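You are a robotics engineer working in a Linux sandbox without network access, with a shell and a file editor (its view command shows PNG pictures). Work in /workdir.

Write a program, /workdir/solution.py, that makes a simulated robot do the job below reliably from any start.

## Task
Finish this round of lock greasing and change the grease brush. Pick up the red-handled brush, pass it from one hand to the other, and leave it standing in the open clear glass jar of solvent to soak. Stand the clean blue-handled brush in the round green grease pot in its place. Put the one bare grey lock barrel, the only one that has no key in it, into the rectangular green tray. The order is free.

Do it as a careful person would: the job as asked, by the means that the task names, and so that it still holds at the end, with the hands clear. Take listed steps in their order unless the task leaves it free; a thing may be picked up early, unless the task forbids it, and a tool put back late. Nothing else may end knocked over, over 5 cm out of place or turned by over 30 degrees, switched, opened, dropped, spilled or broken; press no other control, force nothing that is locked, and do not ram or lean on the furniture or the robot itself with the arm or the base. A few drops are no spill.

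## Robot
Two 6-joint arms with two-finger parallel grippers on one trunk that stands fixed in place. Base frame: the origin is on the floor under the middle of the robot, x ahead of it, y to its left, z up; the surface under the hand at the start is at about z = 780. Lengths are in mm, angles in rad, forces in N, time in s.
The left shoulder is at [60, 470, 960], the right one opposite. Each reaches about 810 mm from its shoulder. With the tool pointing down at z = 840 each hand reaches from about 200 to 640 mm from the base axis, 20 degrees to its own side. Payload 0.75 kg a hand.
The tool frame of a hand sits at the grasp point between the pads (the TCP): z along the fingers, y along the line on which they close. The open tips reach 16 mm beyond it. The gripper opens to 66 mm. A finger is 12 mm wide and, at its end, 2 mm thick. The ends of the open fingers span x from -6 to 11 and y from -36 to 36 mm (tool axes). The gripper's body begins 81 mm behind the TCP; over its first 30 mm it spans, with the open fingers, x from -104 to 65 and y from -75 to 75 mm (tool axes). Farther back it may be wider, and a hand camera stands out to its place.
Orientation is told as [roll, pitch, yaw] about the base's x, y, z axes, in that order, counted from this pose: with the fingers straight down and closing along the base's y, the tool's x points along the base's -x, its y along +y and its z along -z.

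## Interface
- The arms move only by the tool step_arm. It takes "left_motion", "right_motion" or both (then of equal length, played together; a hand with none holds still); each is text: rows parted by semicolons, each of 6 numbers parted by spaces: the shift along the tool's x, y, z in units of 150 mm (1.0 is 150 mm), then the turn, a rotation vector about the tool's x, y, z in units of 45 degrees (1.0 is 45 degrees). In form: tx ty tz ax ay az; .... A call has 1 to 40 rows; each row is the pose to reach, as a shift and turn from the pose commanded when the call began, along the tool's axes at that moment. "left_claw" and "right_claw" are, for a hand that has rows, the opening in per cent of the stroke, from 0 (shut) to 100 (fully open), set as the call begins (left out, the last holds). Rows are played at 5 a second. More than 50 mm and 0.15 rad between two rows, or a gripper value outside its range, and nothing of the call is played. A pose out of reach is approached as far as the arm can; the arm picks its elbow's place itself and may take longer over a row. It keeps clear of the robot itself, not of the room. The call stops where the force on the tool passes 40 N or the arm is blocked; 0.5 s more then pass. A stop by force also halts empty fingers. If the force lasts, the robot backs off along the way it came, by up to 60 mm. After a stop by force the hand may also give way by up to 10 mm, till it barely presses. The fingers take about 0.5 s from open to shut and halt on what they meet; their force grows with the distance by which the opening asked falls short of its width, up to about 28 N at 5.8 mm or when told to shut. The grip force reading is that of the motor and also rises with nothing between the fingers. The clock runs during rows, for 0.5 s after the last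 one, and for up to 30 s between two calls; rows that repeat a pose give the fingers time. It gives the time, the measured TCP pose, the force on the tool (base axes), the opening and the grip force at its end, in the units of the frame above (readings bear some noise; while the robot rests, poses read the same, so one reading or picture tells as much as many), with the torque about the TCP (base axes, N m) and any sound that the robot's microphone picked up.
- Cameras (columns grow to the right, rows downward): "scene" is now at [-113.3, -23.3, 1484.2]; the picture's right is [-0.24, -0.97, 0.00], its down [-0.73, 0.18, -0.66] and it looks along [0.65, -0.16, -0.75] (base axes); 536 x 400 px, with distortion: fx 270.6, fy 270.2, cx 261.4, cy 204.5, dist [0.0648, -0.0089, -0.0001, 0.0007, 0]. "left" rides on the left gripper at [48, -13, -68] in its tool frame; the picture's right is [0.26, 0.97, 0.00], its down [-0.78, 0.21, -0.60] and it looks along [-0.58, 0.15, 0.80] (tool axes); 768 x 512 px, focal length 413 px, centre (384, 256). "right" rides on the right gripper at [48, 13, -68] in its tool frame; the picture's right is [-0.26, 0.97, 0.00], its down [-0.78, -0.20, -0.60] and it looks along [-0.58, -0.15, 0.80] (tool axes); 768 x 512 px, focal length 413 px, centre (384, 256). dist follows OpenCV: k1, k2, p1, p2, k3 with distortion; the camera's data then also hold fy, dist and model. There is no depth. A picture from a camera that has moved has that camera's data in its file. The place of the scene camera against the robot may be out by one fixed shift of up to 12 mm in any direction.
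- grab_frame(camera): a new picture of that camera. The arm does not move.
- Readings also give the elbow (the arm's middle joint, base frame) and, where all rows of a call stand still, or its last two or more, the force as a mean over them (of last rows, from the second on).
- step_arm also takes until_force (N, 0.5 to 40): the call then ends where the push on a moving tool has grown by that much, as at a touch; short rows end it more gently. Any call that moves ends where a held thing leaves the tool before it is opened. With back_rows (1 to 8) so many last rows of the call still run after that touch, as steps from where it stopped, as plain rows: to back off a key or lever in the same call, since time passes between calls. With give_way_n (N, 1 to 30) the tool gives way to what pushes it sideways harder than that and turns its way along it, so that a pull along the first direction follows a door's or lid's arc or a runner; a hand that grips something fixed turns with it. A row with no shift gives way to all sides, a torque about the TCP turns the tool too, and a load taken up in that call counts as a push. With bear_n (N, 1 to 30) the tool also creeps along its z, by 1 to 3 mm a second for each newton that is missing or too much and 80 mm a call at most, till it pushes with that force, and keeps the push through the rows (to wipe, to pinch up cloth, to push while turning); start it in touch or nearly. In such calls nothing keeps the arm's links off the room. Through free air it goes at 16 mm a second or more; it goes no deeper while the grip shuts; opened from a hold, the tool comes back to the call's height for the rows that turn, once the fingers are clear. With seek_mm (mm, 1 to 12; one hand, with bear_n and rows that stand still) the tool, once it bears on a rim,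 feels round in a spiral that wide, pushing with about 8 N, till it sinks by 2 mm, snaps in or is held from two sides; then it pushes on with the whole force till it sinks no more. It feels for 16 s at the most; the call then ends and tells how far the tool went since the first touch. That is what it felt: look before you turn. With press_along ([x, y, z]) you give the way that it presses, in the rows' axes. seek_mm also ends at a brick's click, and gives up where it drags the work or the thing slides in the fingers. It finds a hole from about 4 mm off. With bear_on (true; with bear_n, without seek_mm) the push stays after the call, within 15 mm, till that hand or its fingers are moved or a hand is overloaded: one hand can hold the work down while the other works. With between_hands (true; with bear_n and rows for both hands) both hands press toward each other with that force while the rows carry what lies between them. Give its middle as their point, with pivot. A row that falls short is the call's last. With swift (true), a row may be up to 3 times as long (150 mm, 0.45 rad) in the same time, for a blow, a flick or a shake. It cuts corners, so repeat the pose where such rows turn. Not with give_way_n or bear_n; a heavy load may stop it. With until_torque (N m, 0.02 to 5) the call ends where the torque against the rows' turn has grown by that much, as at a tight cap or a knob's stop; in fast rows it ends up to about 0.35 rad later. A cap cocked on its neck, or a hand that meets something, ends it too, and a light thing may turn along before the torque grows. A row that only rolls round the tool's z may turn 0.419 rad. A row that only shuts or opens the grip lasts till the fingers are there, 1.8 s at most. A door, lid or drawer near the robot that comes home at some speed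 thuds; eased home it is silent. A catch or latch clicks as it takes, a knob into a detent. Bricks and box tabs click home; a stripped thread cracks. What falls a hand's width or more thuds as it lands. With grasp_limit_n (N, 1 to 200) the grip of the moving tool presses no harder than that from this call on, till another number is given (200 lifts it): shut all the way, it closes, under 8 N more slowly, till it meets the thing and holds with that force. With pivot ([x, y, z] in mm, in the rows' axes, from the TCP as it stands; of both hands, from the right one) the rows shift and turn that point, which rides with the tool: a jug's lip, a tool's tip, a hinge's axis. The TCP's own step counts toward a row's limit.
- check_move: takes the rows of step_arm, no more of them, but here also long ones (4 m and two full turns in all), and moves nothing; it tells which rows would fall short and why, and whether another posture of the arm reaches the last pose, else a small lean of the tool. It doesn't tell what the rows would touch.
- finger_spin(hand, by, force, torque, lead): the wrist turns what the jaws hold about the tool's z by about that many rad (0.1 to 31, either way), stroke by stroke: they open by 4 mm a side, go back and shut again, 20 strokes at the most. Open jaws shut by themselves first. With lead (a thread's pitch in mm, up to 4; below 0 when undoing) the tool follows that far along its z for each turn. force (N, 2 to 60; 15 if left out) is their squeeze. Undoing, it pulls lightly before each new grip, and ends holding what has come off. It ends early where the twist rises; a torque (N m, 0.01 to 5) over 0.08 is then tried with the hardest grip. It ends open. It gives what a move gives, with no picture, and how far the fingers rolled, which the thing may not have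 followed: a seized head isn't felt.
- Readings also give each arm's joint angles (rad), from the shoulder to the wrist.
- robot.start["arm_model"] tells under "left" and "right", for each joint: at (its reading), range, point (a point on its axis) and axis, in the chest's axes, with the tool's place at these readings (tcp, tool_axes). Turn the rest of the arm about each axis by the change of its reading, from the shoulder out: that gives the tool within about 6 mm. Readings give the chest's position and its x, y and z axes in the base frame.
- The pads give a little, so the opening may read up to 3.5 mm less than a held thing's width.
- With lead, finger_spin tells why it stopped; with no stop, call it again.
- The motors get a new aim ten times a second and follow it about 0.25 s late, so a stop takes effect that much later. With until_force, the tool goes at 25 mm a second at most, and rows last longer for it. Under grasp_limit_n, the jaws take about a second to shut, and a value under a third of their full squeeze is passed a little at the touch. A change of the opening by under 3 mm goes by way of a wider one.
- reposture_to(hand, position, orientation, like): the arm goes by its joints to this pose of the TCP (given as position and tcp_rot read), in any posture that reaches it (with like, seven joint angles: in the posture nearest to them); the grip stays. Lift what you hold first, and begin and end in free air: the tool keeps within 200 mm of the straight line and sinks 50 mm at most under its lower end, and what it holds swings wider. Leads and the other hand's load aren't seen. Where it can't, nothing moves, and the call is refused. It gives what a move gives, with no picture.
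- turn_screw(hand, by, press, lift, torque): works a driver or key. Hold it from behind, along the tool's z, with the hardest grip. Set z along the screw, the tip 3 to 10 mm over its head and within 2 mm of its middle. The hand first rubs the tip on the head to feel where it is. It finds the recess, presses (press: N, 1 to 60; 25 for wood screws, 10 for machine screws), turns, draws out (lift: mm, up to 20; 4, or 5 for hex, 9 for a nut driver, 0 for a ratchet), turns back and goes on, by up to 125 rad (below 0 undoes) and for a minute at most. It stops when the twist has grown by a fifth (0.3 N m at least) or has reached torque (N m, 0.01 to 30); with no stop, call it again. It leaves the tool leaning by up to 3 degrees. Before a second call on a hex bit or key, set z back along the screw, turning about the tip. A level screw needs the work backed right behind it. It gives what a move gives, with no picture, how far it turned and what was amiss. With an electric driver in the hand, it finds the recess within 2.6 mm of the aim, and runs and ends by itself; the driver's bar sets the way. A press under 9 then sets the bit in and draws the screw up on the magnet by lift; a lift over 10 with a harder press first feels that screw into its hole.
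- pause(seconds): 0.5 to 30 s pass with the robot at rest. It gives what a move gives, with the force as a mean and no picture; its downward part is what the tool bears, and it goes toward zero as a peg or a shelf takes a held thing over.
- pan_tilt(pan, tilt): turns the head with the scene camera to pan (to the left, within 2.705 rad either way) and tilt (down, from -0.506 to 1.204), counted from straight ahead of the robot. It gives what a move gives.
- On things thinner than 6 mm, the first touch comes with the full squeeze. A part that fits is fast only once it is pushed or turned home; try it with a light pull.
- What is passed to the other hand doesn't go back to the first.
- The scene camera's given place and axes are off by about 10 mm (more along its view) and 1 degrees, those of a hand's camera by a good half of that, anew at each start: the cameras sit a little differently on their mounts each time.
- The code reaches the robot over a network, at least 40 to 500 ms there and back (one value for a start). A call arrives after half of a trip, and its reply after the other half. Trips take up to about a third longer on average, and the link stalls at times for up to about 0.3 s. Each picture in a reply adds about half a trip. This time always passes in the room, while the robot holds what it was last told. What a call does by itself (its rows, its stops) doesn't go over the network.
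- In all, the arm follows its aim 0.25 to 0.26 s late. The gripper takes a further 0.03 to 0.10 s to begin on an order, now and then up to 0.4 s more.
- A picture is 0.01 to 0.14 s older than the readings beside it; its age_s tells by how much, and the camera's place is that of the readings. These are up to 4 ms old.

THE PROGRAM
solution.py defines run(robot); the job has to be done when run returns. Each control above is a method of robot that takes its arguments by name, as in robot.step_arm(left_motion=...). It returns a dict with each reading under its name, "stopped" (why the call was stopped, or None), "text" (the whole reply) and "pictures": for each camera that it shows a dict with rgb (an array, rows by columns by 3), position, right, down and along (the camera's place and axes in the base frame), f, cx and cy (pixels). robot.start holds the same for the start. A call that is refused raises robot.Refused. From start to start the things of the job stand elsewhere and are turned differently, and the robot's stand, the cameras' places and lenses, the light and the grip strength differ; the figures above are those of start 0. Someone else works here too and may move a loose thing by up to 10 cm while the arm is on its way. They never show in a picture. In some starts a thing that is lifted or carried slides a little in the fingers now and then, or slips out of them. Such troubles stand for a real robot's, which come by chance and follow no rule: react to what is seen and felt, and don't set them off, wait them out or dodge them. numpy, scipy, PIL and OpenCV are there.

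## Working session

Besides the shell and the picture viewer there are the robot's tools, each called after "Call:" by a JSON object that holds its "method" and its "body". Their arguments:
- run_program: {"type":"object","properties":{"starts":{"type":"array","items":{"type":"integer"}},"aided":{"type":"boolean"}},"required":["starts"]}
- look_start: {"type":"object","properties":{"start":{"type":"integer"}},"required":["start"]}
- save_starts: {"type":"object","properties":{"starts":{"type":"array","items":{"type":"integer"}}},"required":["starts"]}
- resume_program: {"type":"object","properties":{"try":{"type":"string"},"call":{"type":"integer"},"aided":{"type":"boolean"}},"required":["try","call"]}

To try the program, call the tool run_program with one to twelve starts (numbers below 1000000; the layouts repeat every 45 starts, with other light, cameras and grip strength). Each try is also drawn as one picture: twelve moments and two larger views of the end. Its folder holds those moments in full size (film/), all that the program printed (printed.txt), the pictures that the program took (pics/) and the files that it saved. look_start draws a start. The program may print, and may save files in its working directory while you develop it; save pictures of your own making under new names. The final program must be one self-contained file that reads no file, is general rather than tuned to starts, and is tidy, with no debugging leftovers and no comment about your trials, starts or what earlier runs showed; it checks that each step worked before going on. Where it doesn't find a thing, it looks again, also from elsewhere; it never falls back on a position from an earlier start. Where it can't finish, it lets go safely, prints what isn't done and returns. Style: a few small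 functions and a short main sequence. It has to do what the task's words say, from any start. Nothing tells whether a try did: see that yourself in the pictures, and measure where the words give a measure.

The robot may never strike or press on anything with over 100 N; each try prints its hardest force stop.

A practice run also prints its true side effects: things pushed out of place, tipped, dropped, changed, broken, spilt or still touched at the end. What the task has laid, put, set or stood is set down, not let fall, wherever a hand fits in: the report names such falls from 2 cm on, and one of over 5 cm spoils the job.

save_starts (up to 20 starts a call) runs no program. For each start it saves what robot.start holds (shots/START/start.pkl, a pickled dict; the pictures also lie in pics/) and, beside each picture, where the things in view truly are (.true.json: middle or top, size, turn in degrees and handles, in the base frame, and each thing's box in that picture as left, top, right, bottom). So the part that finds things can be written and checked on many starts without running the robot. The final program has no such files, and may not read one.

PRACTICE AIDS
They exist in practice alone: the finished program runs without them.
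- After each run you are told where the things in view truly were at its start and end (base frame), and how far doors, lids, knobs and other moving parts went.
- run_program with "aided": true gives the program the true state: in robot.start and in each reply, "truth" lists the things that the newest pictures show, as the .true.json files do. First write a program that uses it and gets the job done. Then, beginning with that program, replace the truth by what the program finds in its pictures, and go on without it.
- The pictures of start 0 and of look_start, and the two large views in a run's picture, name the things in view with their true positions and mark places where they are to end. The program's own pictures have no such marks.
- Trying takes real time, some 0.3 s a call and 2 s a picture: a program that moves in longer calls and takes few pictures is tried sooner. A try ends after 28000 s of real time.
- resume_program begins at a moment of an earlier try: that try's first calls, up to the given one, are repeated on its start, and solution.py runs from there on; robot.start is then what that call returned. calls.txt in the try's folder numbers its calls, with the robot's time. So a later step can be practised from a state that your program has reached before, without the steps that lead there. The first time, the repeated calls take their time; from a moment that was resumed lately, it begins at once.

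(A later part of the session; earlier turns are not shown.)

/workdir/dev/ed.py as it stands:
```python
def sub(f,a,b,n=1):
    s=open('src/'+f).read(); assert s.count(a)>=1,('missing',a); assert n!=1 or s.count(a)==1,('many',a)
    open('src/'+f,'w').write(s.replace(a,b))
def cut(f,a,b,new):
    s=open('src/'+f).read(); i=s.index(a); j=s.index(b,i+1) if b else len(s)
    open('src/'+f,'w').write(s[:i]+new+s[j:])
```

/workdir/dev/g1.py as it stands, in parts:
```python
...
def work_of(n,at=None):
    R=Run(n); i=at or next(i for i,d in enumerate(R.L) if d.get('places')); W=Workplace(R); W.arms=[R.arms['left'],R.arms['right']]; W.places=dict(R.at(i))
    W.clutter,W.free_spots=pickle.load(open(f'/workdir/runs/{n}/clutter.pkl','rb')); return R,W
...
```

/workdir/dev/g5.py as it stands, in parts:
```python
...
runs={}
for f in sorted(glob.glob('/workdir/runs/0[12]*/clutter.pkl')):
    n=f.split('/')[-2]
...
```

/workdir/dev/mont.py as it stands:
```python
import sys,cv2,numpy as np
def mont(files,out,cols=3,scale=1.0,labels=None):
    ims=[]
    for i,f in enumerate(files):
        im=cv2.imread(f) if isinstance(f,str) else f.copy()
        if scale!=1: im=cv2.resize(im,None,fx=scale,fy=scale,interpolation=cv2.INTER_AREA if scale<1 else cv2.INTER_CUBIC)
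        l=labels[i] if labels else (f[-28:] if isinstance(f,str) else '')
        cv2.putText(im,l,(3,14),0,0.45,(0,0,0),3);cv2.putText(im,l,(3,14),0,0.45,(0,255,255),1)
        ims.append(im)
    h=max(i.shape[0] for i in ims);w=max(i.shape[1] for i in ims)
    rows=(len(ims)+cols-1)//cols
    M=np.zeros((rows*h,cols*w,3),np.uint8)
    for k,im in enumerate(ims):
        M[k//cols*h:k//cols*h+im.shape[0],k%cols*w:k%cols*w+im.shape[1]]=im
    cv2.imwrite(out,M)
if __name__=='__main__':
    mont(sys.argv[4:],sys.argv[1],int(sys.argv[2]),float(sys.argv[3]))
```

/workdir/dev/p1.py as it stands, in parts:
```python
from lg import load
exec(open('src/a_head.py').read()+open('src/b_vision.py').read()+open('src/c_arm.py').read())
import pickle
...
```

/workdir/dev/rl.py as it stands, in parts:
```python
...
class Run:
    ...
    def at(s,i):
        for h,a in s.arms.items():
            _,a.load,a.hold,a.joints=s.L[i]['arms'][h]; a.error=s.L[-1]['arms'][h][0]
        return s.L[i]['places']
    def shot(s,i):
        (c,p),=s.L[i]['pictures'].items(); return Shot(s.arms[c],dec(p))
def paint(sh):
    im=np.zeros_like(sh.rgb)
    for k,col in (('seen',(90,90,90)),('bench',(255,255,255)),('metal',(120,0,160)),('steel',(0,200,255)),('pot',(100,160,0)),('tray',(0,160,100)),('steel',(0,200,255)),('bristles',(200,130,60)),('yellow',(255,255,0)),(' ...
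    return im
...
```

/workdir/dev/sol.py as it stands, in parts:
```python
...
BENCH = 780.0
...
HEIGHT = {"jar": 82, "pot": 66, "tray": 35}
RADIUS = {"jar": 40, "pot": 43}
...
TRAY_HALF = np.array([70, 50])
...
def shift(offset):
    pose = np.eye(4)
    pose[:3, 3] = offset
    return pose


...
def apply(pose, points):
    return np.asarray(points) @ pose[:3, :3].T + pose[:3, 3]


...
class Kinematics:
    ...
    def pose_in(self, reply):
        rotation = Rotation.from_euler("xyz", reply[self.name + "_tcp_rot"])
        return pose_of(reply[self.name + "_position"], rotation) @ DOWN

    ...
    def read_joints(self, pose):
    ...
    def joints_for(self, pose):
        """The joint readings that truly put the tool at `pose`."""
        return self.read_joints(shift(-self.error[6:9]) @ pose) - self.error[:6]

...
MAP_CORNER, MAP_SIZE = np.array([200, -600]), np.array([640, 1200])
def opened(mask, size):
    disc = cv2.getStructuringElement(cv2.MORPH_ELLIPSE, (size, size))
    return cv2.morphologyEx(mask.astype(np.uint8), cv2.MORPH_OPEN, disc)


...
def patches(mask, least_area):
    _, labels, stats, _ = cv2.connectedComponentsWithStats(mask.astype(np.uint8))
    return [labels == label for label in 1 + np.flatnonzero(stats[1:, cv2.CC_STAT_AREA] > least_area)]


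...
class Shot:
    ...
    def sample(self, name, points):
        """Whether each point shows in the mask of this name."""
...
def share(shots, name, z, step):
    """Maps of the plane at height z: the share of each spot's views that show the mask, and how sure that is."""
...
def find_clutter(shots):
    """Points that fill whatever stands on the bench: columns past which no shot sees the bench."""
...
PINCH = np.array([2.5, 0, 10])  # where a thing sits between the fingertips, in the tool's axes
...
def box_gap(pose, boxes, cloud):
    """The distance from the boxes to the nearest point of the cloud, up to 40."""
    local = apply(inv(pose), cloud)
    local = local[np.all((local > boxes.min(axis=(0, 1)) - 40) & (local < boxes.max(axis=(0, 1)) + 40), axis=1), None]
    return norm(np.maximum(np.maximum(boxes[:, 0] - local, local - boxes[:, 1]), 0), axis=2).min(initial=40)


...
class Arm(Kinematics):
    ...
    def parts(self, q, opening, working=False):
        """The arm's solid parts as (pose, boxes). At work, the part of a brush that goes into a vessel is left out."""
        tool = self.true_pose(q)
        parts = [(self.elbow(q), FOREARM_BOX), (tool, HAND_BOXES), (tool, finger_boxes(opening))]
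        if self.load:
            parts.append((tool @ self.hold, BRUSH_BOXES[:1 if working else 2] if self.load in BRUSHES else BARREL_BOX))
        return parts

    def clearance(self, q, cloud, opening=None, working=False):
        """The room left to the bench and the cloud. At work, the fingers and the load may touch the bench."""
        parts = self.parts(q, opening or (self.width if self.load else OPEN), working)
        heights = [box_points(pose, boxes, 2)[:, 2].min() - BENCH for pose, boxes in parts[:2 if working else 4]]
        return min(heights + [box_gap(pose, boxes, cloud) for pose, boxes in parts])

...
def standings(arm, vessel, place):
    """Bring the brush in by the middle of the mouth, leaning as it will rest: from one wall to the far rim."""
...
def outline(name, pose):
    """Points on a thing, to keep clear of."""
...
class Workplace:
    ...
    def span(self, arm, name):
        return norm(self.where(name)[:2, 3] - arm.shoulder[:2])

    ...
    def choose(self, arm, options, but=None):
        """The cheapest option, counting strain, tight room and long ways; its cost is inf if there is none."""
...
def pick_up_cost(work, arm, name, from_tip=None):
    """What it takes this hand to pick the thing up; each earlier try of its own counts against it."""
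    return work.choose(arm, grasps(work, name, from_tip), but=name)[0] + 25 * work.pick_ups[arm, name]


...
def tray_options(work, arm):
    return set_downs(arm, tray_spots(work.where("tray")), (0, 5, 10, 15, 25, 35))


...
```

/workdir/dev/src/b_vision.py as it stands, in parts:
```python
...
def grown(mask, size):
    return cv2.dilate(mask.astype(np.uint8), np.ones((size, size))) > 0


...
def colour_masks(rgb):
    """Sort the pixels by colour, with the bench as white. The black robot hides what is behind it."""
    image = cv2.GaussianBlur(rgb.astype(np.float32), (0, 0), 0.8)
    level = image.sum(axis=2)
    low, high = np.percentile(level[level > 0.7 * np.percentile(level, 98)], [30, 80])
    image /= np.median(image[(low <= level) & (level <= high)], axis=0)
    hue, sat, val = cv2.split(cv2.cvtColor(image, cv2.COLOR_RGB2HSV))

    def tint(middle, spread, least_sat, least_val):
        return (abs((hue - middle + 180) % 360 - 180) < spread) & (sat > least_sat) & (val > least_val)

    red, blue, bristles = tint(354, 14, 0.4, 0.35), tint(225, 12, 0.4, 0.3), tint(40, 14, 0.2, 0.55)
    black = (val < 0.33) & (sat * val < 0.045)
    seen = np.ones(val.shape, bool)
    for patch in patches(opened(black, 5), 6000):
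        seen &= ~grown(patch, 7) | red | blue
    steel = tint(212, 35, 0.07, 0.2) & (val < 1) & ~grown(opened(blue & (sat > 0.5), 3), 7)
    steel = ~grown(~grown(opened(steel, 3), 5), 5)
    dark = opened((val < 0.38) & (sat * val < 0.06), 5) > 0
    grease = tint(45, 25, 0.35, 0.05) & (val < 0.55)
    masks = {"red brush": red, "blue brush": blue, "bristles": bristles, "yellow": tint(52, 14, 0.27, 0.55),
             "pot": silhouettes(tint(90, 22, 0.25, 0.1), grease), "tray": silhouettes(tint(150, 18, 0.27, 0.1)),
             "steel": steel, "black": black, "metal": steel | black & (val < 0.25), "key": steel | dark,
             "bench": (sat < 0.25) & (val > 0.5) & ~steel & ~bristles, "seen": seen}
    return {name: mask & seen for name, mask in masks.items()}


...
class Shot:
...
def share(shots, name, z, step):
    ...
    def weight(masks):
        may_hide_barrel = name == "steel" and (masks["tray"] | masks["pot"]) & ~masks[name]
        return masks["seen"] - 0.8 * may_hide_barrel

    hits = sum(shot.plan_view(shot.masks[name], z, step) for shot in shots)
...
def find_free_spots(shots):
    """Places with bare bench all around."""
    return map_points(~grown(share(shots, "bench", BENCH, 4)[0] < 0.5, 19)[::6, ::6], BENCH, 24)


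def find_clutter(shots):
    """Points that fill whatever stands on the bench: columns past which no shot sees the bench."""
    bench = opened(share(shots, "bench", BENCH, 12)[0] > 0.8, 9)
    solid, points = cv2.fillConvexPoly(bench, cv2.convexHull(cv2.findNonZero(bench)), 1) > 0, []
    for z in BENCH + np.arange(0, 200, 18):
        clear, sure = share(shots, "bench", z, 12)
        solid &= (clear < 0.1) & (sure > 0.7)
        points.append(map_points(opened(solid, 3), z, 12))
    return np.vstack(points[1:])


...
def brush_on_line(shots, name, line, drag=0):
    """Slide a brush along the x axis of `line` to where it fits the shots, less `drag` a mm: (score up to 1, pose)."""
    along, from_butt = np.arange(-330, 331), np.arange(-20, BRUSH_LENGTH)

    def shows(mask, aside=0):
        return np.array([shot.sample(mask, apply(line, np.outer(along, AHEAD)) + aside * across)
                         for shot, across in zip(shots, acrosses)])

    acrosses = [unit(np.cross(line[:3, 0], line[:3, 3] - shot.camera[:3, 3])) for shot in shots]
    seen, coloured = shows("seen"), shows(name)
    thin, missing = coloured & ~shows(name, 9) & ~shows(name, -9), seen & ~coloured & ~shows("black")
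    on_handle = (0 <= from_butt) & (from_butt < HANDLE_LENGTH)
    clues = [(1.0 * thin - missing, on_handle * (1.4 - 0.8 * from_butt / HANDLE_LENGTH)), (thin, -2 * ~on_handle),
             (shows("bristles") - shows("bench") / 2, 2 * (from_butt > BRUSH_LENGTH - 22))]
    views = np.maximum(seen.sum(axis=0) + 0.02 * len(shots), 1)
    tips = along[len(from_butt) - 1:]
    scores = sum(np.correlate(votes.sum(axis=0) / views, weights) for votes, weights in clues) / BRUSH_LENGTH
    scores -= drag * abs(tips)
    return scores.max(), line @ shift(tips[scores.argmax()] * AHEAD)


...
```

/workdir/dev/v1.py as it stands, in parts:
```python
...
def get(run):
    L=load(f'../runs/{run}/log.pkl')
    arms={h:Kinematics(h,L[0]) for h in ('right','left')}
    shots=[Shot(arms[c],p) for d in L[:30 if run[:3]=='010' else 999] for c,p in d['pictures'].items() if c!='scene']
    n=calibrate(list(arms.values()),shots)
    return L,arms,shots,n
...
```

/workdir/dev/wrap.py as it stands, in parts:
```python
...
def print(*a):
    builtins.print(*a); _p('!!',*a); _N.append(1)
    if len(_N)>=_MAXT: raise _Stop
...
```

View /workdir/runs/023_start9/film.png

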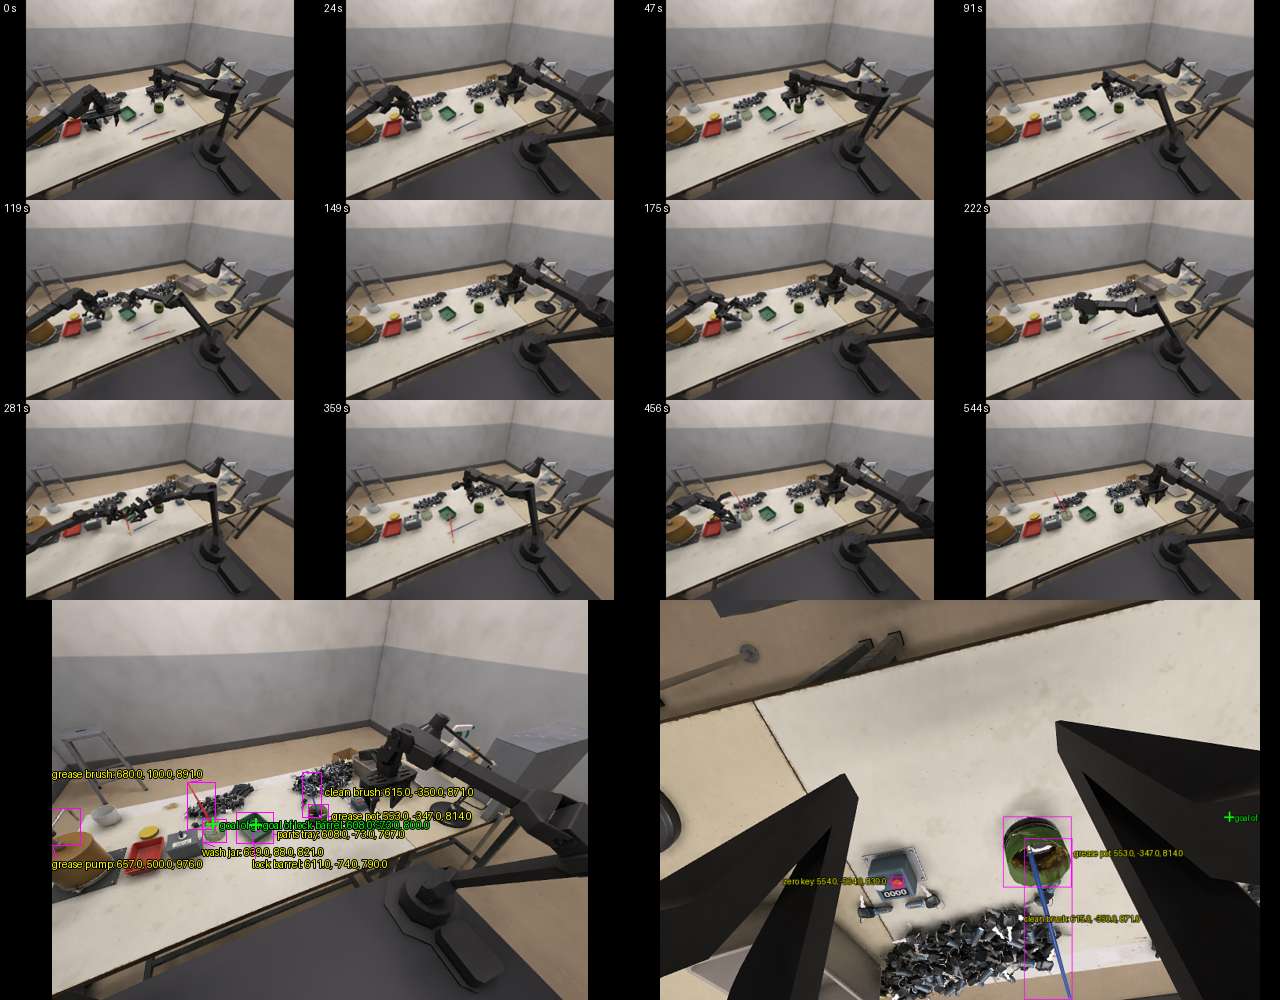

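```bash
cd /workdir/dev; sed -n 1,40p rl.py | cut -c1-200; cat > g6.py <<'E'
from rl import *
import sys
for f in sorted(sum((glob.glob(f'/workdir/runs/{a}*/log.pkl') for a in sys.argv[1:]),[])):
    n=f.split('/')[-2]; R=Run(n); T={}
    for d in R.L:
        for t in d.get('truth') or []: T.setdefault(t['name'],t)
    o=[]
    for nm,t in T.items():
        if nm in ('grease brush','clean brush','wash jar','grease pot','parts tray','lock barrel'): continue
        c=np.array(t['centre']); top=t['foot_top_z'][1]; cloud=np.array([[c[0]+a,c[1]+b,z] for a in (-8,8) for b in (-8,8) for z in (c[2],top)])
        best=(40,0,'')
        for i,d in enumerate(R.L):
            if d['call']!='step_arm' or 'arms' not in d: continue
            R.at(i)
            for a in R.arms.values():
                if a.name+'_motion' not in d['kw']: continue
                q=a.read_joints(a.pose_in(d)); g=min(box_gap(p,b,cloud) for p,b in a.parts(q,d[a.name+'_width']))
                best=min(best,(round(g),i,a.name[0]))
        if best[0]<40: o.append((nm,top,*best))
    print(n,o)
E
python3 g6.py 023 019 020 021
```

```text
"""replay helpers for logs written by wrap.py"""
import sys,pickle,time
from mont import mont
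import glob
exec(''.join(open(f).read() for f in sorted(glob.glob('/workdir/dev/src/*.py'))))
np.set_printoptions(precision=1,suppress=True,linewidth=200)
def dec(p):
    p=dict(p)
    if p['rgb'].ndim<3: p['rgb']=cv2.imdecode(p['rgb'],1)[...,::-1].copy()
    return p
class Run:
    def __init__(s,name):
        s.L=pickle.load(open(glob.glob(f'/workdir/runs/{name}/log.pkl')[-1],'rb'))
        s.start=dict(s.L[0]); s.start['pictures']={c:dec(p) for c,p in s.L[0]['pictures'].items()}
        s.arms={h:Arm(s,h) for h in ('left','right')}
        s.at(len(s.L)-1)
        s.pics=[i for i,d in enumerate(s.L) if d['call']=='grab_frame' and 'scene' not in d['pictures']]
    def at(s,i):
        for h,a in s.arms.items():
            _,a.load,a.hold,a.joints=s.L[i]['arms'][h]; a.error=s.L[-1]['arms'][h][0]
        return s.L[i]['places']
    def shot(s,i):
        (c,p),=s.L[i]['pictures'].items(); return Shot(s.arms[c],dec(p))
def paint(sh):
    im=np.zeros_like(sh.rgb)
    for k,col in (('seen',(90,90,90)),('bench',(255,255,255)),('metal',(120,0,160)),('steel',(0,200,255)),('pot',(100,160,0)),('tray',(0,160,100)),('steel',(0,200,255)),('bristles',(200,130,60)),('yel
    return im
if __name__=='__main__':
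    ims=[];lab=[];masks='m' in sys.argv[1];scale=float(sys.argv[2]);cols=int(sys.argv[1].strip('m'))
    for a in sys.argv[3:]:
        if '_' in a: R=Run(a);nm=a;continue
        sh=R.shot(int(a));ims.append(sh.rgb[...,::-1]);lab.append(f'{nm} {a} {sh.arm.name}')
        if masks: ims.append(paint(sh)[...,::-1]);lab.append('')
    mont(ims,'/workdir/pics/m1.png',cols,scale,lab)Traceback (most recent call last):
  File "/workdir/dev/g6.py", line 10, in <module>
    c=np.array(t['centre']); top=t['foot_top_z'][1]; cloud=np.array([[c[0]+a,c[1]+b,z] for a in (-8,8) for b in (-8,8) for z in (c[2],top)])
                                 ~^^^^^^^^^^^^^^
KeyError: 'foot_top_z'
```

```bash
cd /workdir/dev; sed -i "s/        c=np.array(t\['centre'\]); top=/        if 'foot_top_z' not in t: continue\n        c=np.array(t['centre']); top=/" g6.py; python3 g6.py 023 019 020 021 | grep -v '\[\]'
```

```text
019_start22 [('sample key', 880.0, 30, 151, 'l')]
019_start27 [('sample key', 880.0, 11, 94, 'l')]
019_start28 [('sample key', 880.0, 38, 91, 'l')]
019_start30 [('sample key', 880.0, 35, 154, 'l')]
019_start31 [('sample key', 880.0, 38, 126, 'l')]
019_start8 [('sample key', 880.0, 20, 122, 'l')]
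020_start33 [('sample key', 880.0, 37, 89, 'l')]
020_start39 [('sample key', 880.0, 10, 124, 'l')]
020_start42 [('sample key', 880.0, 15, 123, 'l')]
021_start23 [('sample key', 880.0, 0, 122, 'l')]
023_start9 [('sample key', 880.0, 0, 198, 'l')]
```

```bash
cd /workdir/dev; cat > g7.py <<'E'
from g1 import *
ims=[]
for n in ('021_start23','023_start9','020_start39'):
    R,W=work_of(n); T={}
    for d in R.L:
        for t in d.get('truth') or []: T.setdefault(t['name'],t)
    c=np.array(T['sample key']['centre']); print(n,{k:v for k,v in T['sample key'].items() if k in('centre','size','foot_top_z')}, W.places['jar'][:2,3])
    cl=W.clutter[norm(W.clutter[:,:2]-c[:2],axis=1)<50]; print(Counter(cl[:,2].astype(int).tolist()), 'all',Counter(W.clutter[:,2].astype(int).tolist()))
    shots=[R.shot(i) for i in R.pics[:12]]
    for z in (850,870,890):
        clear,sure=share(shots,'bench',z,12); i,j=np.rint((c[:2]-MAP_CORNER)/12).astype(int)
        print(z,(clear[j-1:j+2,i-1:i+2]*100).round().ravel(),sure[j,i])
    if len(ims)<4:
      for sh in shots:
        if sh.sample('seen',c[None])[0]:
            p=apply(inv(sh.camera),c)@sh.lens.T; u,v=(p[:2]/p[2]).astype(int); im=sh.rgb[...,::-1].copy(); cv2.circle(im,(u,v),30,(0,0,255),1); ims.append(im)
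mont(ims[:4],'/workdir/pics/m1.png',2,0.7,['']*4)
E
python3 g7.py
```

```text
021_start23 {'centre': [610.0, 190.0, 855.0], 'size': [6.0, 24.0, 51.0], 'foot_top_z': [830.0, 880.0]} [646.  93.]
Counter({798: 2}) all Counter({798: 207, 816: 91, 834: 67, 852: 66, 870: 63, 888: 57, 906: 45, 924: 24, 942: 9})
850 [ 0. 66. 20.  0. 61. 57.  0. 34. 15.] 0.9552982
870 [45. 40. 22.  0.  0.  0. 25.  0. 40.] 0.9433963
890 [ 25.  25. 100.  33.  50. 100.  67.  75.  75.] 0.9433963
023_start9 {'centre': [610.0, 190.0, 855.0], 'size': [6.0, 24.0, 51.0], 'foot_top_z': [830.0, 880.0]} [636.  85.]
Counter({798: 4}) all Counter({798: 261, 816: 181, 834: 131, 852: 104, 870: 97, 888: 94, 906: 83, 924: 54, 942: 27, 960: 5})
850 [ 0. 75. 75.  0. 48. 60.  0.  0.  0.] 0.95419854
870 [50. 25. 47. 50.  0. 26. 25.  0. 50.] 0.9259259
890 [  6.  33. 100.  67.  67. 100.  50.  75.  81.] 0.9259259
020_start39 {'centre': [610.0, 240.0, 855.0], 'size': [6.0, 24.0, 51.0], 'foot_top_z': [830.0, 880.0]} [581. 116.]
Counter() all Counter({798: 174, 816: 72, 834: 46, 852: 30, 870: 18, 888: 12, 906: 12, 924: 8})
850 [ 0.  0.  0.  0. 80.  0. 64. 41. 20.] 0.95419854
870 [33.  0. 63. 35.  0. 64. 14.  0. 50.] 0.95419854
890 [ 20.  64.  80.  30.  82.  80.  41.  71. 100.] 0.95419854
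```

View /workdir/pics/m1.png

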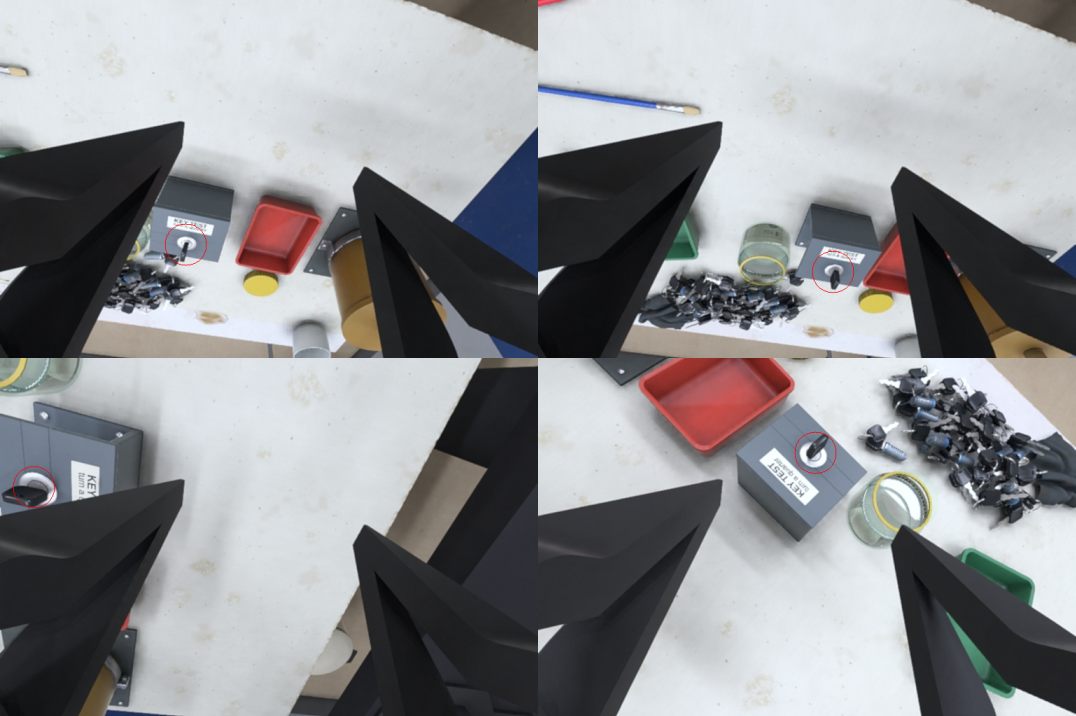

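```bash
cd /workdir/dev; cp -r src src_023_backup; cat > g8.py <<'E'
from g1 import *
ims=[]
def draw(cl,W,c):
    im=np.full((600,320,3),255,np.uint8)
    for p in cl[np.argsort(cl[:,2])]:
        u,v=((p[:2]-MAP_CORNER)/2).astype(int); col=cv2.applyColorMap(np.uint8([[min(255,(p[2]-780)*2)]]),cv2.COLORMAP_JET)[0,0]; cv2.rectangle(im,(u-3,v-3),(u+2,v+2),col.tolist(),-1)
    for n,P in W.places.items():
        for p in outline(n,P): cv2.circle(im,tuple(((p[:2]-MAP_CORNER)/2).astype(int).tolist()),1,(0,0,0),-1)
    cv2.circle(im,tuple(((c[:2]-MAP_CORNER)/2).astype(int).tolist()),4,(255,0,255),1)
    return im[::-1].copy()
for n in sys.argv[1:]:
    R,W=work_of(n); T={}
    for d in R.L:
        for t in d.get('truth') or []: T.setdefault(t['name'],t)
    c=np.array(T['sample key']['centre']); shots=[R.shot(i) for i in R.pics[:12]]
    ims.append(draw(find_clutter(shots),W,c))
    for sh in shots: sh.masks['bench']=sum(patches(opened(sh.masks['bench'],5),12000),np.zeros((512,768)))>0
    cl=find_clutter(shots); ims.append(draw(cl,W,c))
    print(n,sorted(Counter(cl[norm(cl[:,:2]-c[:2],axis=1)<30,2].astype(int).tolist()).items()))
mont(ims,'/workdir/pics/m1.png',4,0.9,['']*8)
E
python3 g8.py 021_start23 020_start39 019_start27 021_start40
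```

```text
021_start23 [(798, 21), (816, 14), (834, 13), (852, 13), (870, 12), (888, 3)]
020_start39 [(798, 21), (816, 6)]
019_start27 [(798, 21), (816, 19), (834, 19), (852, 19), (870, 14), (888, 3)]
021_start40 [(798, 20), (816, 20), (834, 20), (852, 20), (870, 12), (888, 2)]
```

View /workdir/pics/m1.png

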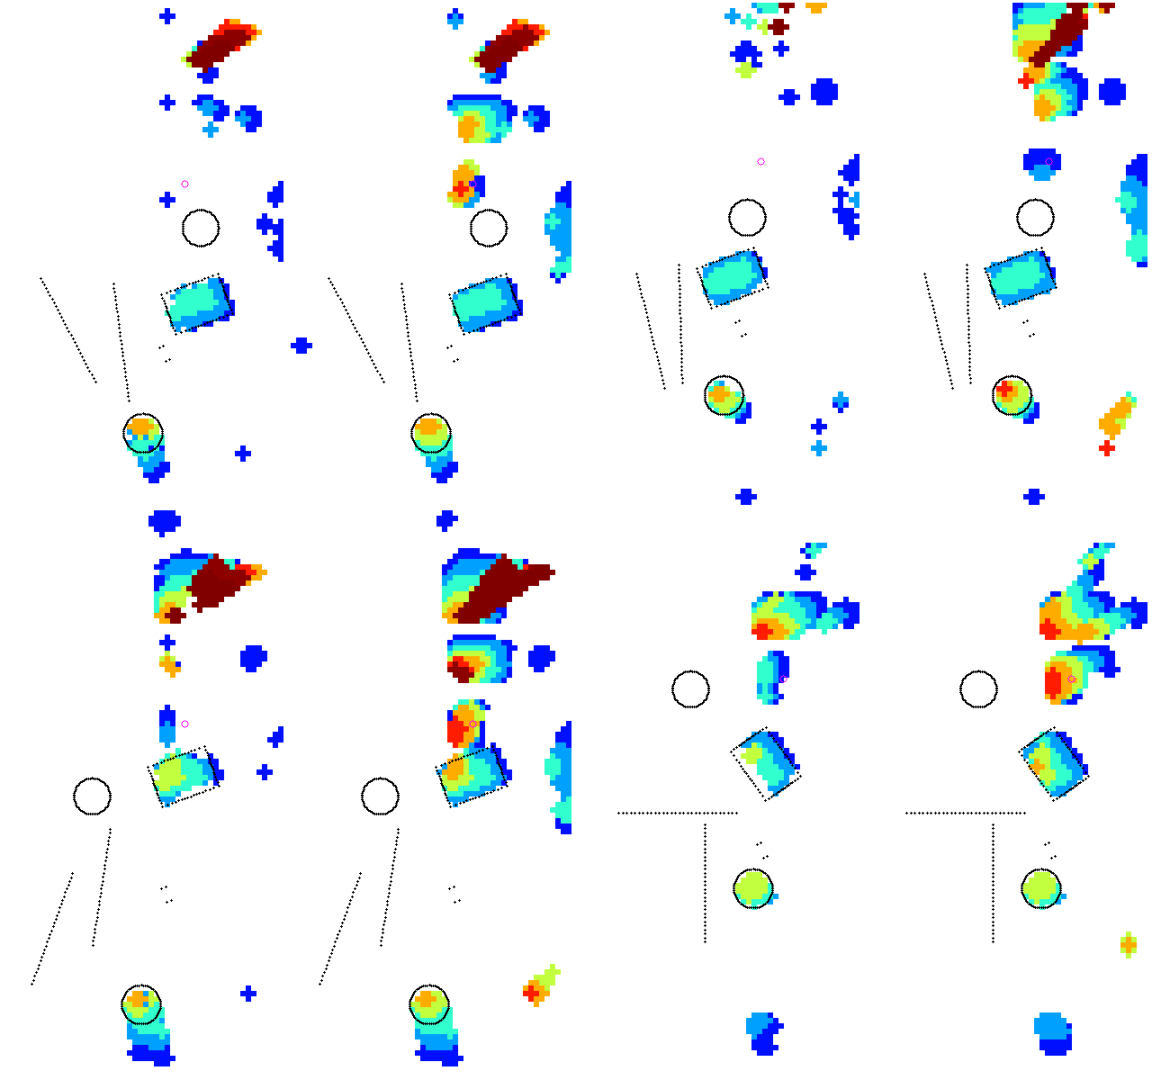

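```bash
cd /workdir/dev; cat > g9.py <<'E'
from g1 import *
R,W=work_of(sys.argv[1]); T={}
for d in R.L:
    for t in d.get('truth') or []: T.setdefault(t['name'],t)
c=np.array(T['sample key']['centre'])+[-25,0,-20]; ims=[]
for i in R.pics[:12]:
    sh=R.shot(i)
    if sh.sample('seen',c[None])[0]: ims+=[sh.rgb[...,::-1],paint(sh)[...,::-1]]
mont(ims[:12],'/workdir/pics/m1.png',4,0.42,['']*12)
E
python3 g9.py 020_start39
```

```text
(no output)
```

View /workdir/pics/m1.png

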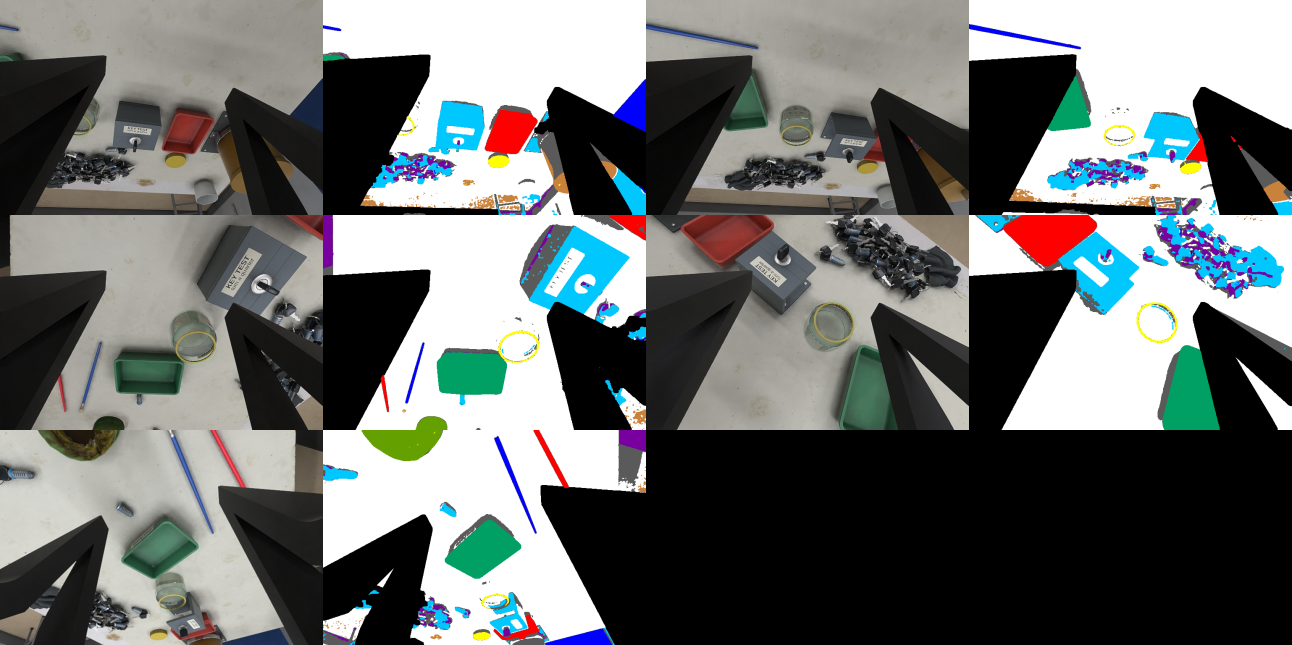

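```bash
cd /workdir/dev; cat > /tmp/e.py <<'E'
from ed import *
sub('b_vision.py','''    masks = {"red brush"''','''    pale = (sat < 0.25) & (val > 0.5) & ~steel & ~bristles
    bench = sum(patches(opened(pale, 9), 12000)) > 0
    masks = {"red brush"''')
sub('b_vision.py','''"bench": (sat < 0.25) & (val > 0.5) & ~steel & ~bristles, "seen"''','''"pale": pale, "bench": bench, "seen"''')
sub('b_vision.py','shows("bench") / 2','shows("pale") / 2')
sub('b_vision.py','(clear < 0.1)','(clear < CLEAR)')
E
PYTHONPATH=. python3 /tmp/e.py; cat > g10.py <<'E'
import rl,sys
from g1 import *
runs={}
for f in sorted(glob.glob('/workdir/runs/0[12]*/clutter.pkl')):
    n=f.split('/')[-2]
    if '022'>n>='015': runs[int(n.split('start')[1])%45]=n
def costs(W,key):
    L,Rr=W.arms; o=[min(pick_up_cost(W,a,'barrel') for a in W.arms)]
    o+=[min(pick_up_cost(W,a,n,f) for a in W.arms) for n,f in (('red brush',110),('blue brush',155))]
    a=min(W.arms,key=lambda a:W.span(a,'tray')-100*(a is Rr)); a.load,a.hold,a.width='barrel',shift(PINCH),12.4
    r=W.choose(a,tray_options(W,a)); o.append(r[0]); g=[]
    def gap(a,r): g.append(min(a.clearance(a.joints_for(p),key,66,True) for p in r[1:3]) if np.isfinite(r[0]) else -1)
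    gap(a,r); a.load=None;a.width=66
    for a,n,v in ((L,'red brush','jar'),(Rr,'blue brush','pot')):
        a.load,a.hold=n,shift([160,0,8]); r=W.choose(a,standings(a,v,W.places[v])); o.append(r[0]); gap(a,r); a.load=None
    return ' '.join(f'{x:.0f}' for x in o)+' g'+' '.join(f'{x:.0f}' for x in g[:2])
for k in sorted(runs)[int(sys.argv[1])::2]:
    R,W=work_of(runs[k]); T={}
    for a in W.arms: a.joints=a.home
    for d in R.L:
        for t in d.get('truth') or []: T.setdefault(t['name'],t)
    c=np.array(T['sample key']['centre']); key=c+[[0,y,25] for y in (-10,0,10)]; shots=[R.shot(i) for i in R.pics[:12]]
    line=f'{k:2d} '+costs(W,key).ljust(30)
    for rl.CLEAR in (0.1,0.22):
        W.clutter=find_clutter(shots)
        for name in HEIGHT:
            local = abs(apply(inv(W.places[name]), W.clutter)[:, :2]); W.clutter = W.clutter[np.any(local > RADIUS.get(name, TRAY_HALF) + 15, axis=1)]
        line+=f'| d{norm(W.clutter-key[1],axis=1).min():.0f} {costs(W,key)}'.ljust(36)
    print(line,len(W.free_spots),len(find_free_spots(shots)),flush=True)
E
(python3 g10.py 0 > /tmp/a.txt & python3 g10.py 1 > /tmp/b.txt; wait); sort -n /tmp/a.txt /tmp/b.txt
```

```text
 0 45 9 9 98 -18 -23 g35 40      | d10 45 9 9 98 -18 -23 g35 40      | d10 45 9 9 98 -18 -23 g35 40       374 377
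 1 54 14 9 64 -23 -23 g40 16     | d11 54 14 9 64 -22 -23 g40 34     | d11 54 14 9 64 -21 -23 g40 34      385 387
 2 42 9 7 25 -21 -23 g40 40      | d70 42 9 10 25 -21 -23 g40 40     | d22 42 9 10 27 -21 -23 g40 40      438 395
 3 21 7 9 91 -21 -23 g35 40      | d10 21 inf 9 91 -21 -23 g35 40    | d10 21 inf 9 91 -21 -23 g35 40     476 439
 4 40 18 15 54 -22 -23 g40 40    | d67 40 18 15 54 -22 -23 g40 40    | d10 40 18 15 54 -22 -23 g40 40     389 370
 5 47 11 12 38 -20 -13 g40 40    | d11 47 11 12 38 -20 -13 g40 40    | d11 47 11 12 38 -20 -13 g40 40     394 347
 6 46 7 8 113 -20 -26 g40 40     | d11 46 29 8 113 -20 -26 g40 40    | d11 46 29 8 113 -20 -26 g40 40     415 370
 7 55 16 9 118 -21 -23 g40 40    | d9 55 16 9 118 -21 -23 g40 40     | d9 55 16 9 118 -21 -23 g40 40      395 389
 8 43 37 11 77 -21 -21 g35 25    | d10 43 37 11 77 -17 -21 g35 37    | d10 43 37 11 77 -13 -21 g35 40     408 389
 9 16 9 9 49 -7 -24 g40 0        | d10 16 9 9 49 17 -24 g40 28       | d10 16 9 9 49 17 -24 g40 28        413 413
10 35 11 10 99 -17 -24 g40 40    | d10 35 11 10 99 -17 -24 g40 40    | d10 35 11 10 99 -17 -24 g40 40     438 409
11 16 12 8 106 -19 -25 g40 4     | d10 16 12 8 106 -11 -25 g40 32    | d10 16 12 8 106 -10 -25 g40 40     396 441
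12 82 12 13 67 -23 -22 g40 40    | d11 82 12 13 67 -23 -22 g40 40    | d11 82 12 13 67 -23 -22 g40 40     374 347
13 54 10 20 inf -21 -24 g-1 40   | d13 54 99 20 inf -21 -24 g-1 40   | d13 54 99 20 inf -21 -24 g-1 40    437 421
14 52 7 13 78 -24 -22 g40 40     | d17 52 7 13 78 -24 -22 g40 40     | d17 52 7 13 78 -24 -22 g40 40      409 368
15 32 11 9 224 -17 -23 g40 40    | d10 32 11 9 224 -17 -23 g40 40    | d10 32 11 9 224 -17 -23 g40 40     449 409
16 34 8 13 115 -21 -25 g35 14    | d10 34 8 13 115 -16 -25 g35 27    | d10 34 8 13 115 -15 -25 g35 40     407 392
17 54 8 10 52 -18 -23 g40 24     | d16 54 8 10 52 -17 -23 g40 37     | d10 54 8 10 52 -16 -23 g40 40      459 434
18 39 9 7 79 -17 -24 g40 40      | d16 39 9 7 79 -17 -24 g40 40      | d10 39 9 7 79 -17 -24 g40 40       480 457
19 34 7 8 137 -13 -24 g30 40     | d10 34 7 8 137 -13 -24 g30 40     | d10 34 7 8 137 -13 -24 g30 40      431 381
20 24 10 9 60 -23 -24 g40 40     | d10 24 10 9 60 -23 -24 g40 40     | d10 24 10 9 60 -23 -24 g40 40      408 378
21 56 10 11 205 -22 -24 g40 40   | d11 56 10 11 205 -22 -24 g40 40   | d11 56 10 11 205 -22 -24 g40 40    372 343
22 31 7 12 124 -20 -23 g40 40    | d10 31 20 12 124 -18 -23 g40 40   | d10 31 20 12 124 -18 -23 g40 40    440 409
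23 21 8 9 75 -8 -24 g40 0        | d10 21 8 9 75 16 -24 g40 15       | d10 21 8 9 75 21 -24 g40 16        416 419
24 54 8 52 65 -23 -23 g40 40     | d13 54 9 52 65 -23 -23 g40 40     | d13 54 9 52 65 -23 -23 g40 40      412 328
25 39 13 9 139 -23 -24 g40 40    | d10 39 13 9 139 -23 -24 g40 40    | d10 39 13 9 139 -23 -24 g40 40     376 354
26 53 6 9 76 -21 -21 g40 40      | d18 53 7 9 76 -21 -21 g40 40      | d18 53 7 9 76 -21 -21 g40 40       439 399
27 16 13 9 194 -12 -25 g40 40    | d10 16 13 9 194 -12 -25 g40 40    | d10 16 13 9 194 -12 -25 g40 40     414 399
28 40 8 10 60 -21 -22 g27 40     | d10 40 8 10 60 -21 -22 g27 40     | d10 40 8 10 60 -21 -22 g27 40      442 404
29 27 9 8 114 -17 -24 g40 40     | d17 27 9 8 114 -17 -24 g40 40     | d10 27 9 8 114 -17 -24 g40 40      430 411
30 54 43 10 80 -22 -25 g35 34    | d19 54 43 10 80 -14 -25 g35 36    | d11 54 43 10 80 -14 -25 g35 36     376 368
31 46 10 12 84 -19 -23 g35 40    | d10 46 10 12 84 -17 -23 g35 40    | d10 46 10 12 84 -17 -23 g35 40     410 384
32 39 10 7 104 -18 -23 g40 40    | d10 39 10 7 104 -18 -23 g40 40    | d10 39 10 7 104 -18 -23 g40 40     431 388
33 33 10 9 216 -15 -23 g40 40    | d10 33 10 9 216 -15 -23 g40 40    | d10 33 26 9 216 -15 -23 g40 40     419 391
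34 32 7 8 148 -22 -23 g40 40     | d10 32 7 8 148 -22 -23 g40 40     | d10 32 7 8 148 -22 -23 g40 40      341 336
35 42 8 11 160 -22 -24 g40 40    | d29 42 8 11 160 -22 -24 g40 40    | d29 42 8 11 160 -22 -24 g40 40     429 379
36 36 7 10 105 -22 -23 g40 40    | d10 36 7 10 105 -22 -23 g40 40    | d10 36 7 10 105 -22 -23 g40 40     451 393
37 76 6 12 57 -23 -22 g40 40     | d11 76 6 12 57 -23 -22 g40 40     | d11 76 6 12 57 -23 -22 g40 40      421 384
38 39 8 16 66 -23 -20 g40 27     | d11 39 8 16 66 -19 -20 g40 40     | d11 39 8 16 66 -19 -20 g40 40      440 439
39 33 9 8 49 -20 -23 g40 17      | d17 33 9 8 49 -13 -23 g40 40      | d10 33 9 8 49 -12 -23 g40 40       398 384
40 181 14 12 52 -21 -21 g40 40   | d9 181 14 12 53 -21 -21 g40 40    | d9 181 14 12 53 -21 -21 g40 40     395 384
41 63 11 9 131 -19 -24 g40 40    | d11 63 18 9 131 -19 -24 g40 40    | d11 63 18 9 131 -19 -24 g40 40     366 341
42 27 10 8 43 -19 -24 g40 18     | d10 27 10 8 43 -7 -24 g40 38      | d10 27 10 8 43 1 -24 g40 40        387 379
43 75 7 6 109 -19 -19 g35 40     | d11 75 7 6 109 -19 -19 g35 40     | d11 75 7 6 109 -19 -19 g35 40      375 337
44 36 15 12 34 -22 -22 g21 40    | d10 36 15 12 35 -22 -22 g40 40    | d10 36 15 12 35 -22 -22 g40 40     433 387
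```

```bash
cd /workdir/dev; cat > /tmp/e.py <<'E'
from ed import *
sub('b_vision.py','''    bench = sum(patches(opened(pale, 9), 12000)) > 0
''','''    bench = pale & (sum(patches(opened(pale | grown(red | blue | ~seen, 9), 9), 12000)) > 0)  # without labels
''')
E
PYTHONPATH=. python3 /tmp/e.py; sed -i 's/for rl.CLEAR in (0.1,0.22)/for rl.CLEAR in (0.22,)/' g10.py
(python3 g10.py 0 > /tmp/a.txt & python3 g10.py 1 > /tmp/b.txt; wait); sort -n /tmp/a.txt /tmp/b.txt | tr -s ' '
```

```text
 0 45 9 9 98 -18 -23 g35 40 | d16 45 9 9 98 -18 -23 g35 40 374 393
 1 54 14 9 64 -23 -23 g40 16 | d11 54 14 9 64 -22 -23 g40 16 385 389
 2 42 9 7 25 -21 -23 g40 40 | d31 42 9 7 25 -21 -23 g40 40 438 403
 3 21 7 9 91 -21 -23 g35 40 | d10 21 7 9 91 -21 -23 g35 40 476 451
 4 40 18 15 54 -22 -23 g40 40 | d31 40 18 15 54 -22 -23 g40 40 389 378
 5 47 11 12 38 -20 -13 g40 40 | d53 47 11 12 38 -20 -13 g40 40 394 347
 6 46 7 8 113 -20 -26 g40 40 | d21 46 9 8 113 -20 -26 g40 40 415 379
 7 55 16 9 118 -21 -23 g40 40 | d19 55 16 9 118 -21 -23 g40 40 395 389
 8 43 37 11 77 -21 -21 g35 25 | d10 43 37 11 77 -13 -21 g35 40 408 400
 9 16 9 9 49 -7 -24 g40 0 | d14 16 9 9 49 17 -24 g40 28 413 414
10 35 11 10 99 -17 -24 g40 40 | d10 35 11 10 99 -17 -24 g40 40 438 413
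11 16 12 8 106 -19 -25 g40 4 | d10 16 12 8 106 -11 -25 g40 32 396 441
12 82 12 13 67 -23 -22 g40 40 | d11 82 12 13 67 -23 -22 g40 40 374 357
13 54 10 20 inf -21 -24 g-1 40 | d51 54 10 20 inf -21 -24 g-1 40 437 425
14 52 7 13 78 -24 -22 g40 40 | d60 52 7 13 78 -24 -22 g40 40 409 372
15 32 11 9 224 -17 -23 g40 40 | d10 32 11 9 224 -17 -23 g40 40 449 409
16 34 8 13 115 -21 -25 g35 14 | d10 34 8 13 115 -16 -25 g35 27 407 397
17 54 8 10 52 -18 -23 g40 24 | d16 54 8 10 52 -18 -23 g40 37 459 440
18 39 9 7 79 -17 -24 g40 40 | d16 39 9 7 79 -17 -24 g40 40 480 461
19 34 7 8 137 -13 -24 g30 40 | d10 34 7 8 137 -13 -24 g30 40 431 390
20 24 10 9 60 -23 -24 g40 40 | d10 24 10 9 60 -23 -24 g40 40 408 399
21 56 10 11 205 -22 -24 g40 40 | d11 56 10 11 205 -22 -24 g40 40 372 349
22 31 7 12 124 -20 -23 g40 40 | d10 31 7 12 124 -18 -23 g40 40 440 419
23 21 8 9 75 -8 -24 g40 0 | d14 21 8 9 75 6 -24 g40 16 416 426
24 54 8 52 65 -23 -23 g40 40 | d48 54 8 52 65 -23 -23 g40 40 412 341
25 39 13 9 139 -23 -24 g40 40 | d10 39 13 9 139 -23 -24 g40 40 376 365
26 53 6 9 76 -21 -21 g40 40 | d32 53 6 9 76 -21 -21 g40 40 439 410
27 16 13 9 194 -12 -25 g40 40 | d22 16 13 9 194 -12 -25 g40 40 414 403
28 40 8 10 60 -21 -22 g27 40 | d10 40 8 10 60 -21 -22 g27 40 442 410
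29 27 9 8 114 -17 -24 g40 40 | d21 27 9 8 114 -17 -24 g40 40 430 418
30 54 43 10 80 -22 -25 g35 34 | d28 54 43 10 80 -22 -25 g35 34 376 368
31 46 10 12 84 -19 -23 g35 40 | d10 46 10 12 84 -17 -23 g35 40 410 388
32 39 10 7 104 -18 -23 g40 40 | d10 39 10 7 104 -18 -23 g40 40 431 396
33 33 10 9 216 -15 -23 g40 40 | d10 33 10 9 216 -15 -23 g40 40 419 391
34 32 7 8 148 -22 -23 g40 40 | d10 32 7 8 148 -22 -23 g40 40 341 338
35 42 8 11 160 -22 -24 g40 40 | d54 42 8 11 160 -22 -24 g40 40 429 384
36 36 7 10 105 -22 -23 g40 40 | d10 36 7 10 105 -22 -23 g40 40 451 398
37 76 6 12 57 -23 -22 g40 40 | d23 76 6 12 57 -23 -22 g40 40 421 391
38 39 8 16 66 -23 -20 g40 27 | d41 39 8 16 66 -23 -20 g40 27 440 439
39 33 9 8 49 -20 -23 g40 17 | d10 33 9 8 49 -12 -23 g40 40 398 392
40 181 14 12 52 -21 -21 g40 40 | d11 181 14 12 53 -21 -21 g40 40 395 389
41 63 11 9 131 -19 -24 g40 40 | d11 63 11 9 131 -19 -24 g40 40 366 350
42 27 10 8 43 -19 -24 g40 18 | d16 27 10 8 43 1 -24 g40 40 387 384
43 75 7 6 109 -19 -19 g35 40 | d11 75 7 6 109 -19 -19 g35 40 375 349
44 36 15 12 34 -22 -22 g21 40 | d10 36 15 12 35 -22 -22 g40 40 433 406
```

```bash
cd /workdir/dev; cp src/b_vision.py /tmp/b_conn.py; cat > /tmp/e.py <<'E'
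from ed import *
sub('b_vision.py','''    bench = pale & (sum(patches(opened(pale | grown(red | blue | ~seen, 9), 9), 12000)) > 0)  # without labels
''','''    bench = sum(patches(opened(pale, 9), 12000)) > 0
''')
sub('b_vision.py','''        return masks["seen"] - 0.8 * may_hide_barrel
''','''        may_be_label = name == "bench" and masks["pale"] & ~masks[name]
        return masks["seen"] - 0.8 * may_hide_barrel - may_be_label
''')
E
PYTHONPATH=. python3 /tmp/e.py
(python3 g10.py 0 > /tmp/a.txt & python3 g10.py 1 > /tmp/b.txt; wait); sort -n /tmp/a.txt /tmp/b.txt | tr -s ' ' | awk '{d=""; for(i=2;i<=7;i++){e=$(i+10)-$i; if(e>2) d=d" c"i"+"e}; printf "%s %s %s%s; ", $1,$11,$19,d}'
```

```text
0 d16 40; 1 d42 34; 2 d41 40; 3 d30 40; 4 d50 40; 5 d46 40; 6 d29 40; 7 d19 40; 8 d16 37 c6+4; 9 d28 21 c6+12; 10 d10 40; 11 d10 32 c6+3; 12 d23 40; 13 d45 40; 14 d45 40; 15 d16 40; 16 d37 14; 17 d21 37; 18 d28 40; 19 d16 40; 20 d10 40; 21 d35 40; 22 d16 40; 23 d10 16 c6+14; 24 d47 40; 25 d10 40; 26 d49 40; 27 d10 40; 28 d22 40; 29 d30 40; 30 d49 34; 31 d10 40; 32 d28 40; 33 d16 40; 34 d10 40; 35 d54 40; 36 d30 40; 37 d23 40; 38 d28 27; 39 d16 28 c6+3; 40 d45 40; 41 d22 40; 42 d17 26 c6+4; 43 d11 40; 44 d10 40; 
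```

```bash
cd /workdir/dev; cat > /tmp/e.py <<'E'
from ed import *
sub('b_vision.py','''        may_be_label = name == "bench" and masks["pale"] & ~masks[name]
        return masks["seen"] - 0.8 * may_hide_barrel - may_be_label
''','''        return masks["seen"] - 0.8 * may_hide_barrel
''')
cut('b_vision.py','    bench = opened(share(shots, "bench", BENCH, 12)[0] > 0.8, 9)','    for z in BENCH + np.arange(0, 200','''    bare, points = share(shots, "pale", BENCH, 12)[0], []
    bench = opened(bare > 0.8, 9)
    solid = (cv2.fillConvexPoly(bench, cv2.convexHull(cv2.findNonZero(bench)), 1) > 0) & (bare < 0.35)
''')
sub('b_vision.py','''~grown(share(shots, "bench", BENCH, 4)''','''~grown(share(shots, "pale", BENCH, 4)''')
E
PYTHONPATH=. python3 /tmp/e.py
(python3 g10.py 0 > /tmp/a.txt & python3 g10.py 1 > /tmp/b.txt; wait); sort -n /tmp/a.txt /tmp/b.txt | tr -s ' ' | awk '{d=""; for(i=2;i<=7;i++){e=$(i+10)-$i; if(e>2||($(i+10)=="inf"&&$i!="inf")) d=d" c"i"+"e"="$(i+10)}; printf "%s %s %s%s; ", $1,$11,$19,d}'
```

```text
0 d10 40; 1 d13 34; 2 d22 40; 3 d10 40; 4 d17 40; 5 d11 40; 6 d11 40 c3+22=29; 7 d9 40; 8 d10 40 c6+8=-13; 9 d10 28 c6+24=17; 10 d16 40; 11 d22 32 c6+8=-11; 12 d11 40; 13 d13 40 c3+3=13; 14 d17 40; 15 d10 40; 16 d16 27 c6+5=-16; 17 d16 40; 18 d16 40; 19 d16 40; 20 d16 40; 21 d11 40; 22 d16 40; 23 d14 16 c6+29=21; 24 d13 40; 25 d10 40; 26 d18 40; 27 d17 40; 28 d10 40; 29 d21 40; 30 d11 36; 31 d16 40; 32 d17 40; 33 d10 40; 34 d10 40; 35 d29 40; 36 d10 40; 37 d11 40; 38 d11 40; 39 d10 40 c6+8=-12; 40 d9 40; 41 d11 40 c3+7=18; 42 d16 40 c6+20=1; 43 d11 40; 44 d10 40; 
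```

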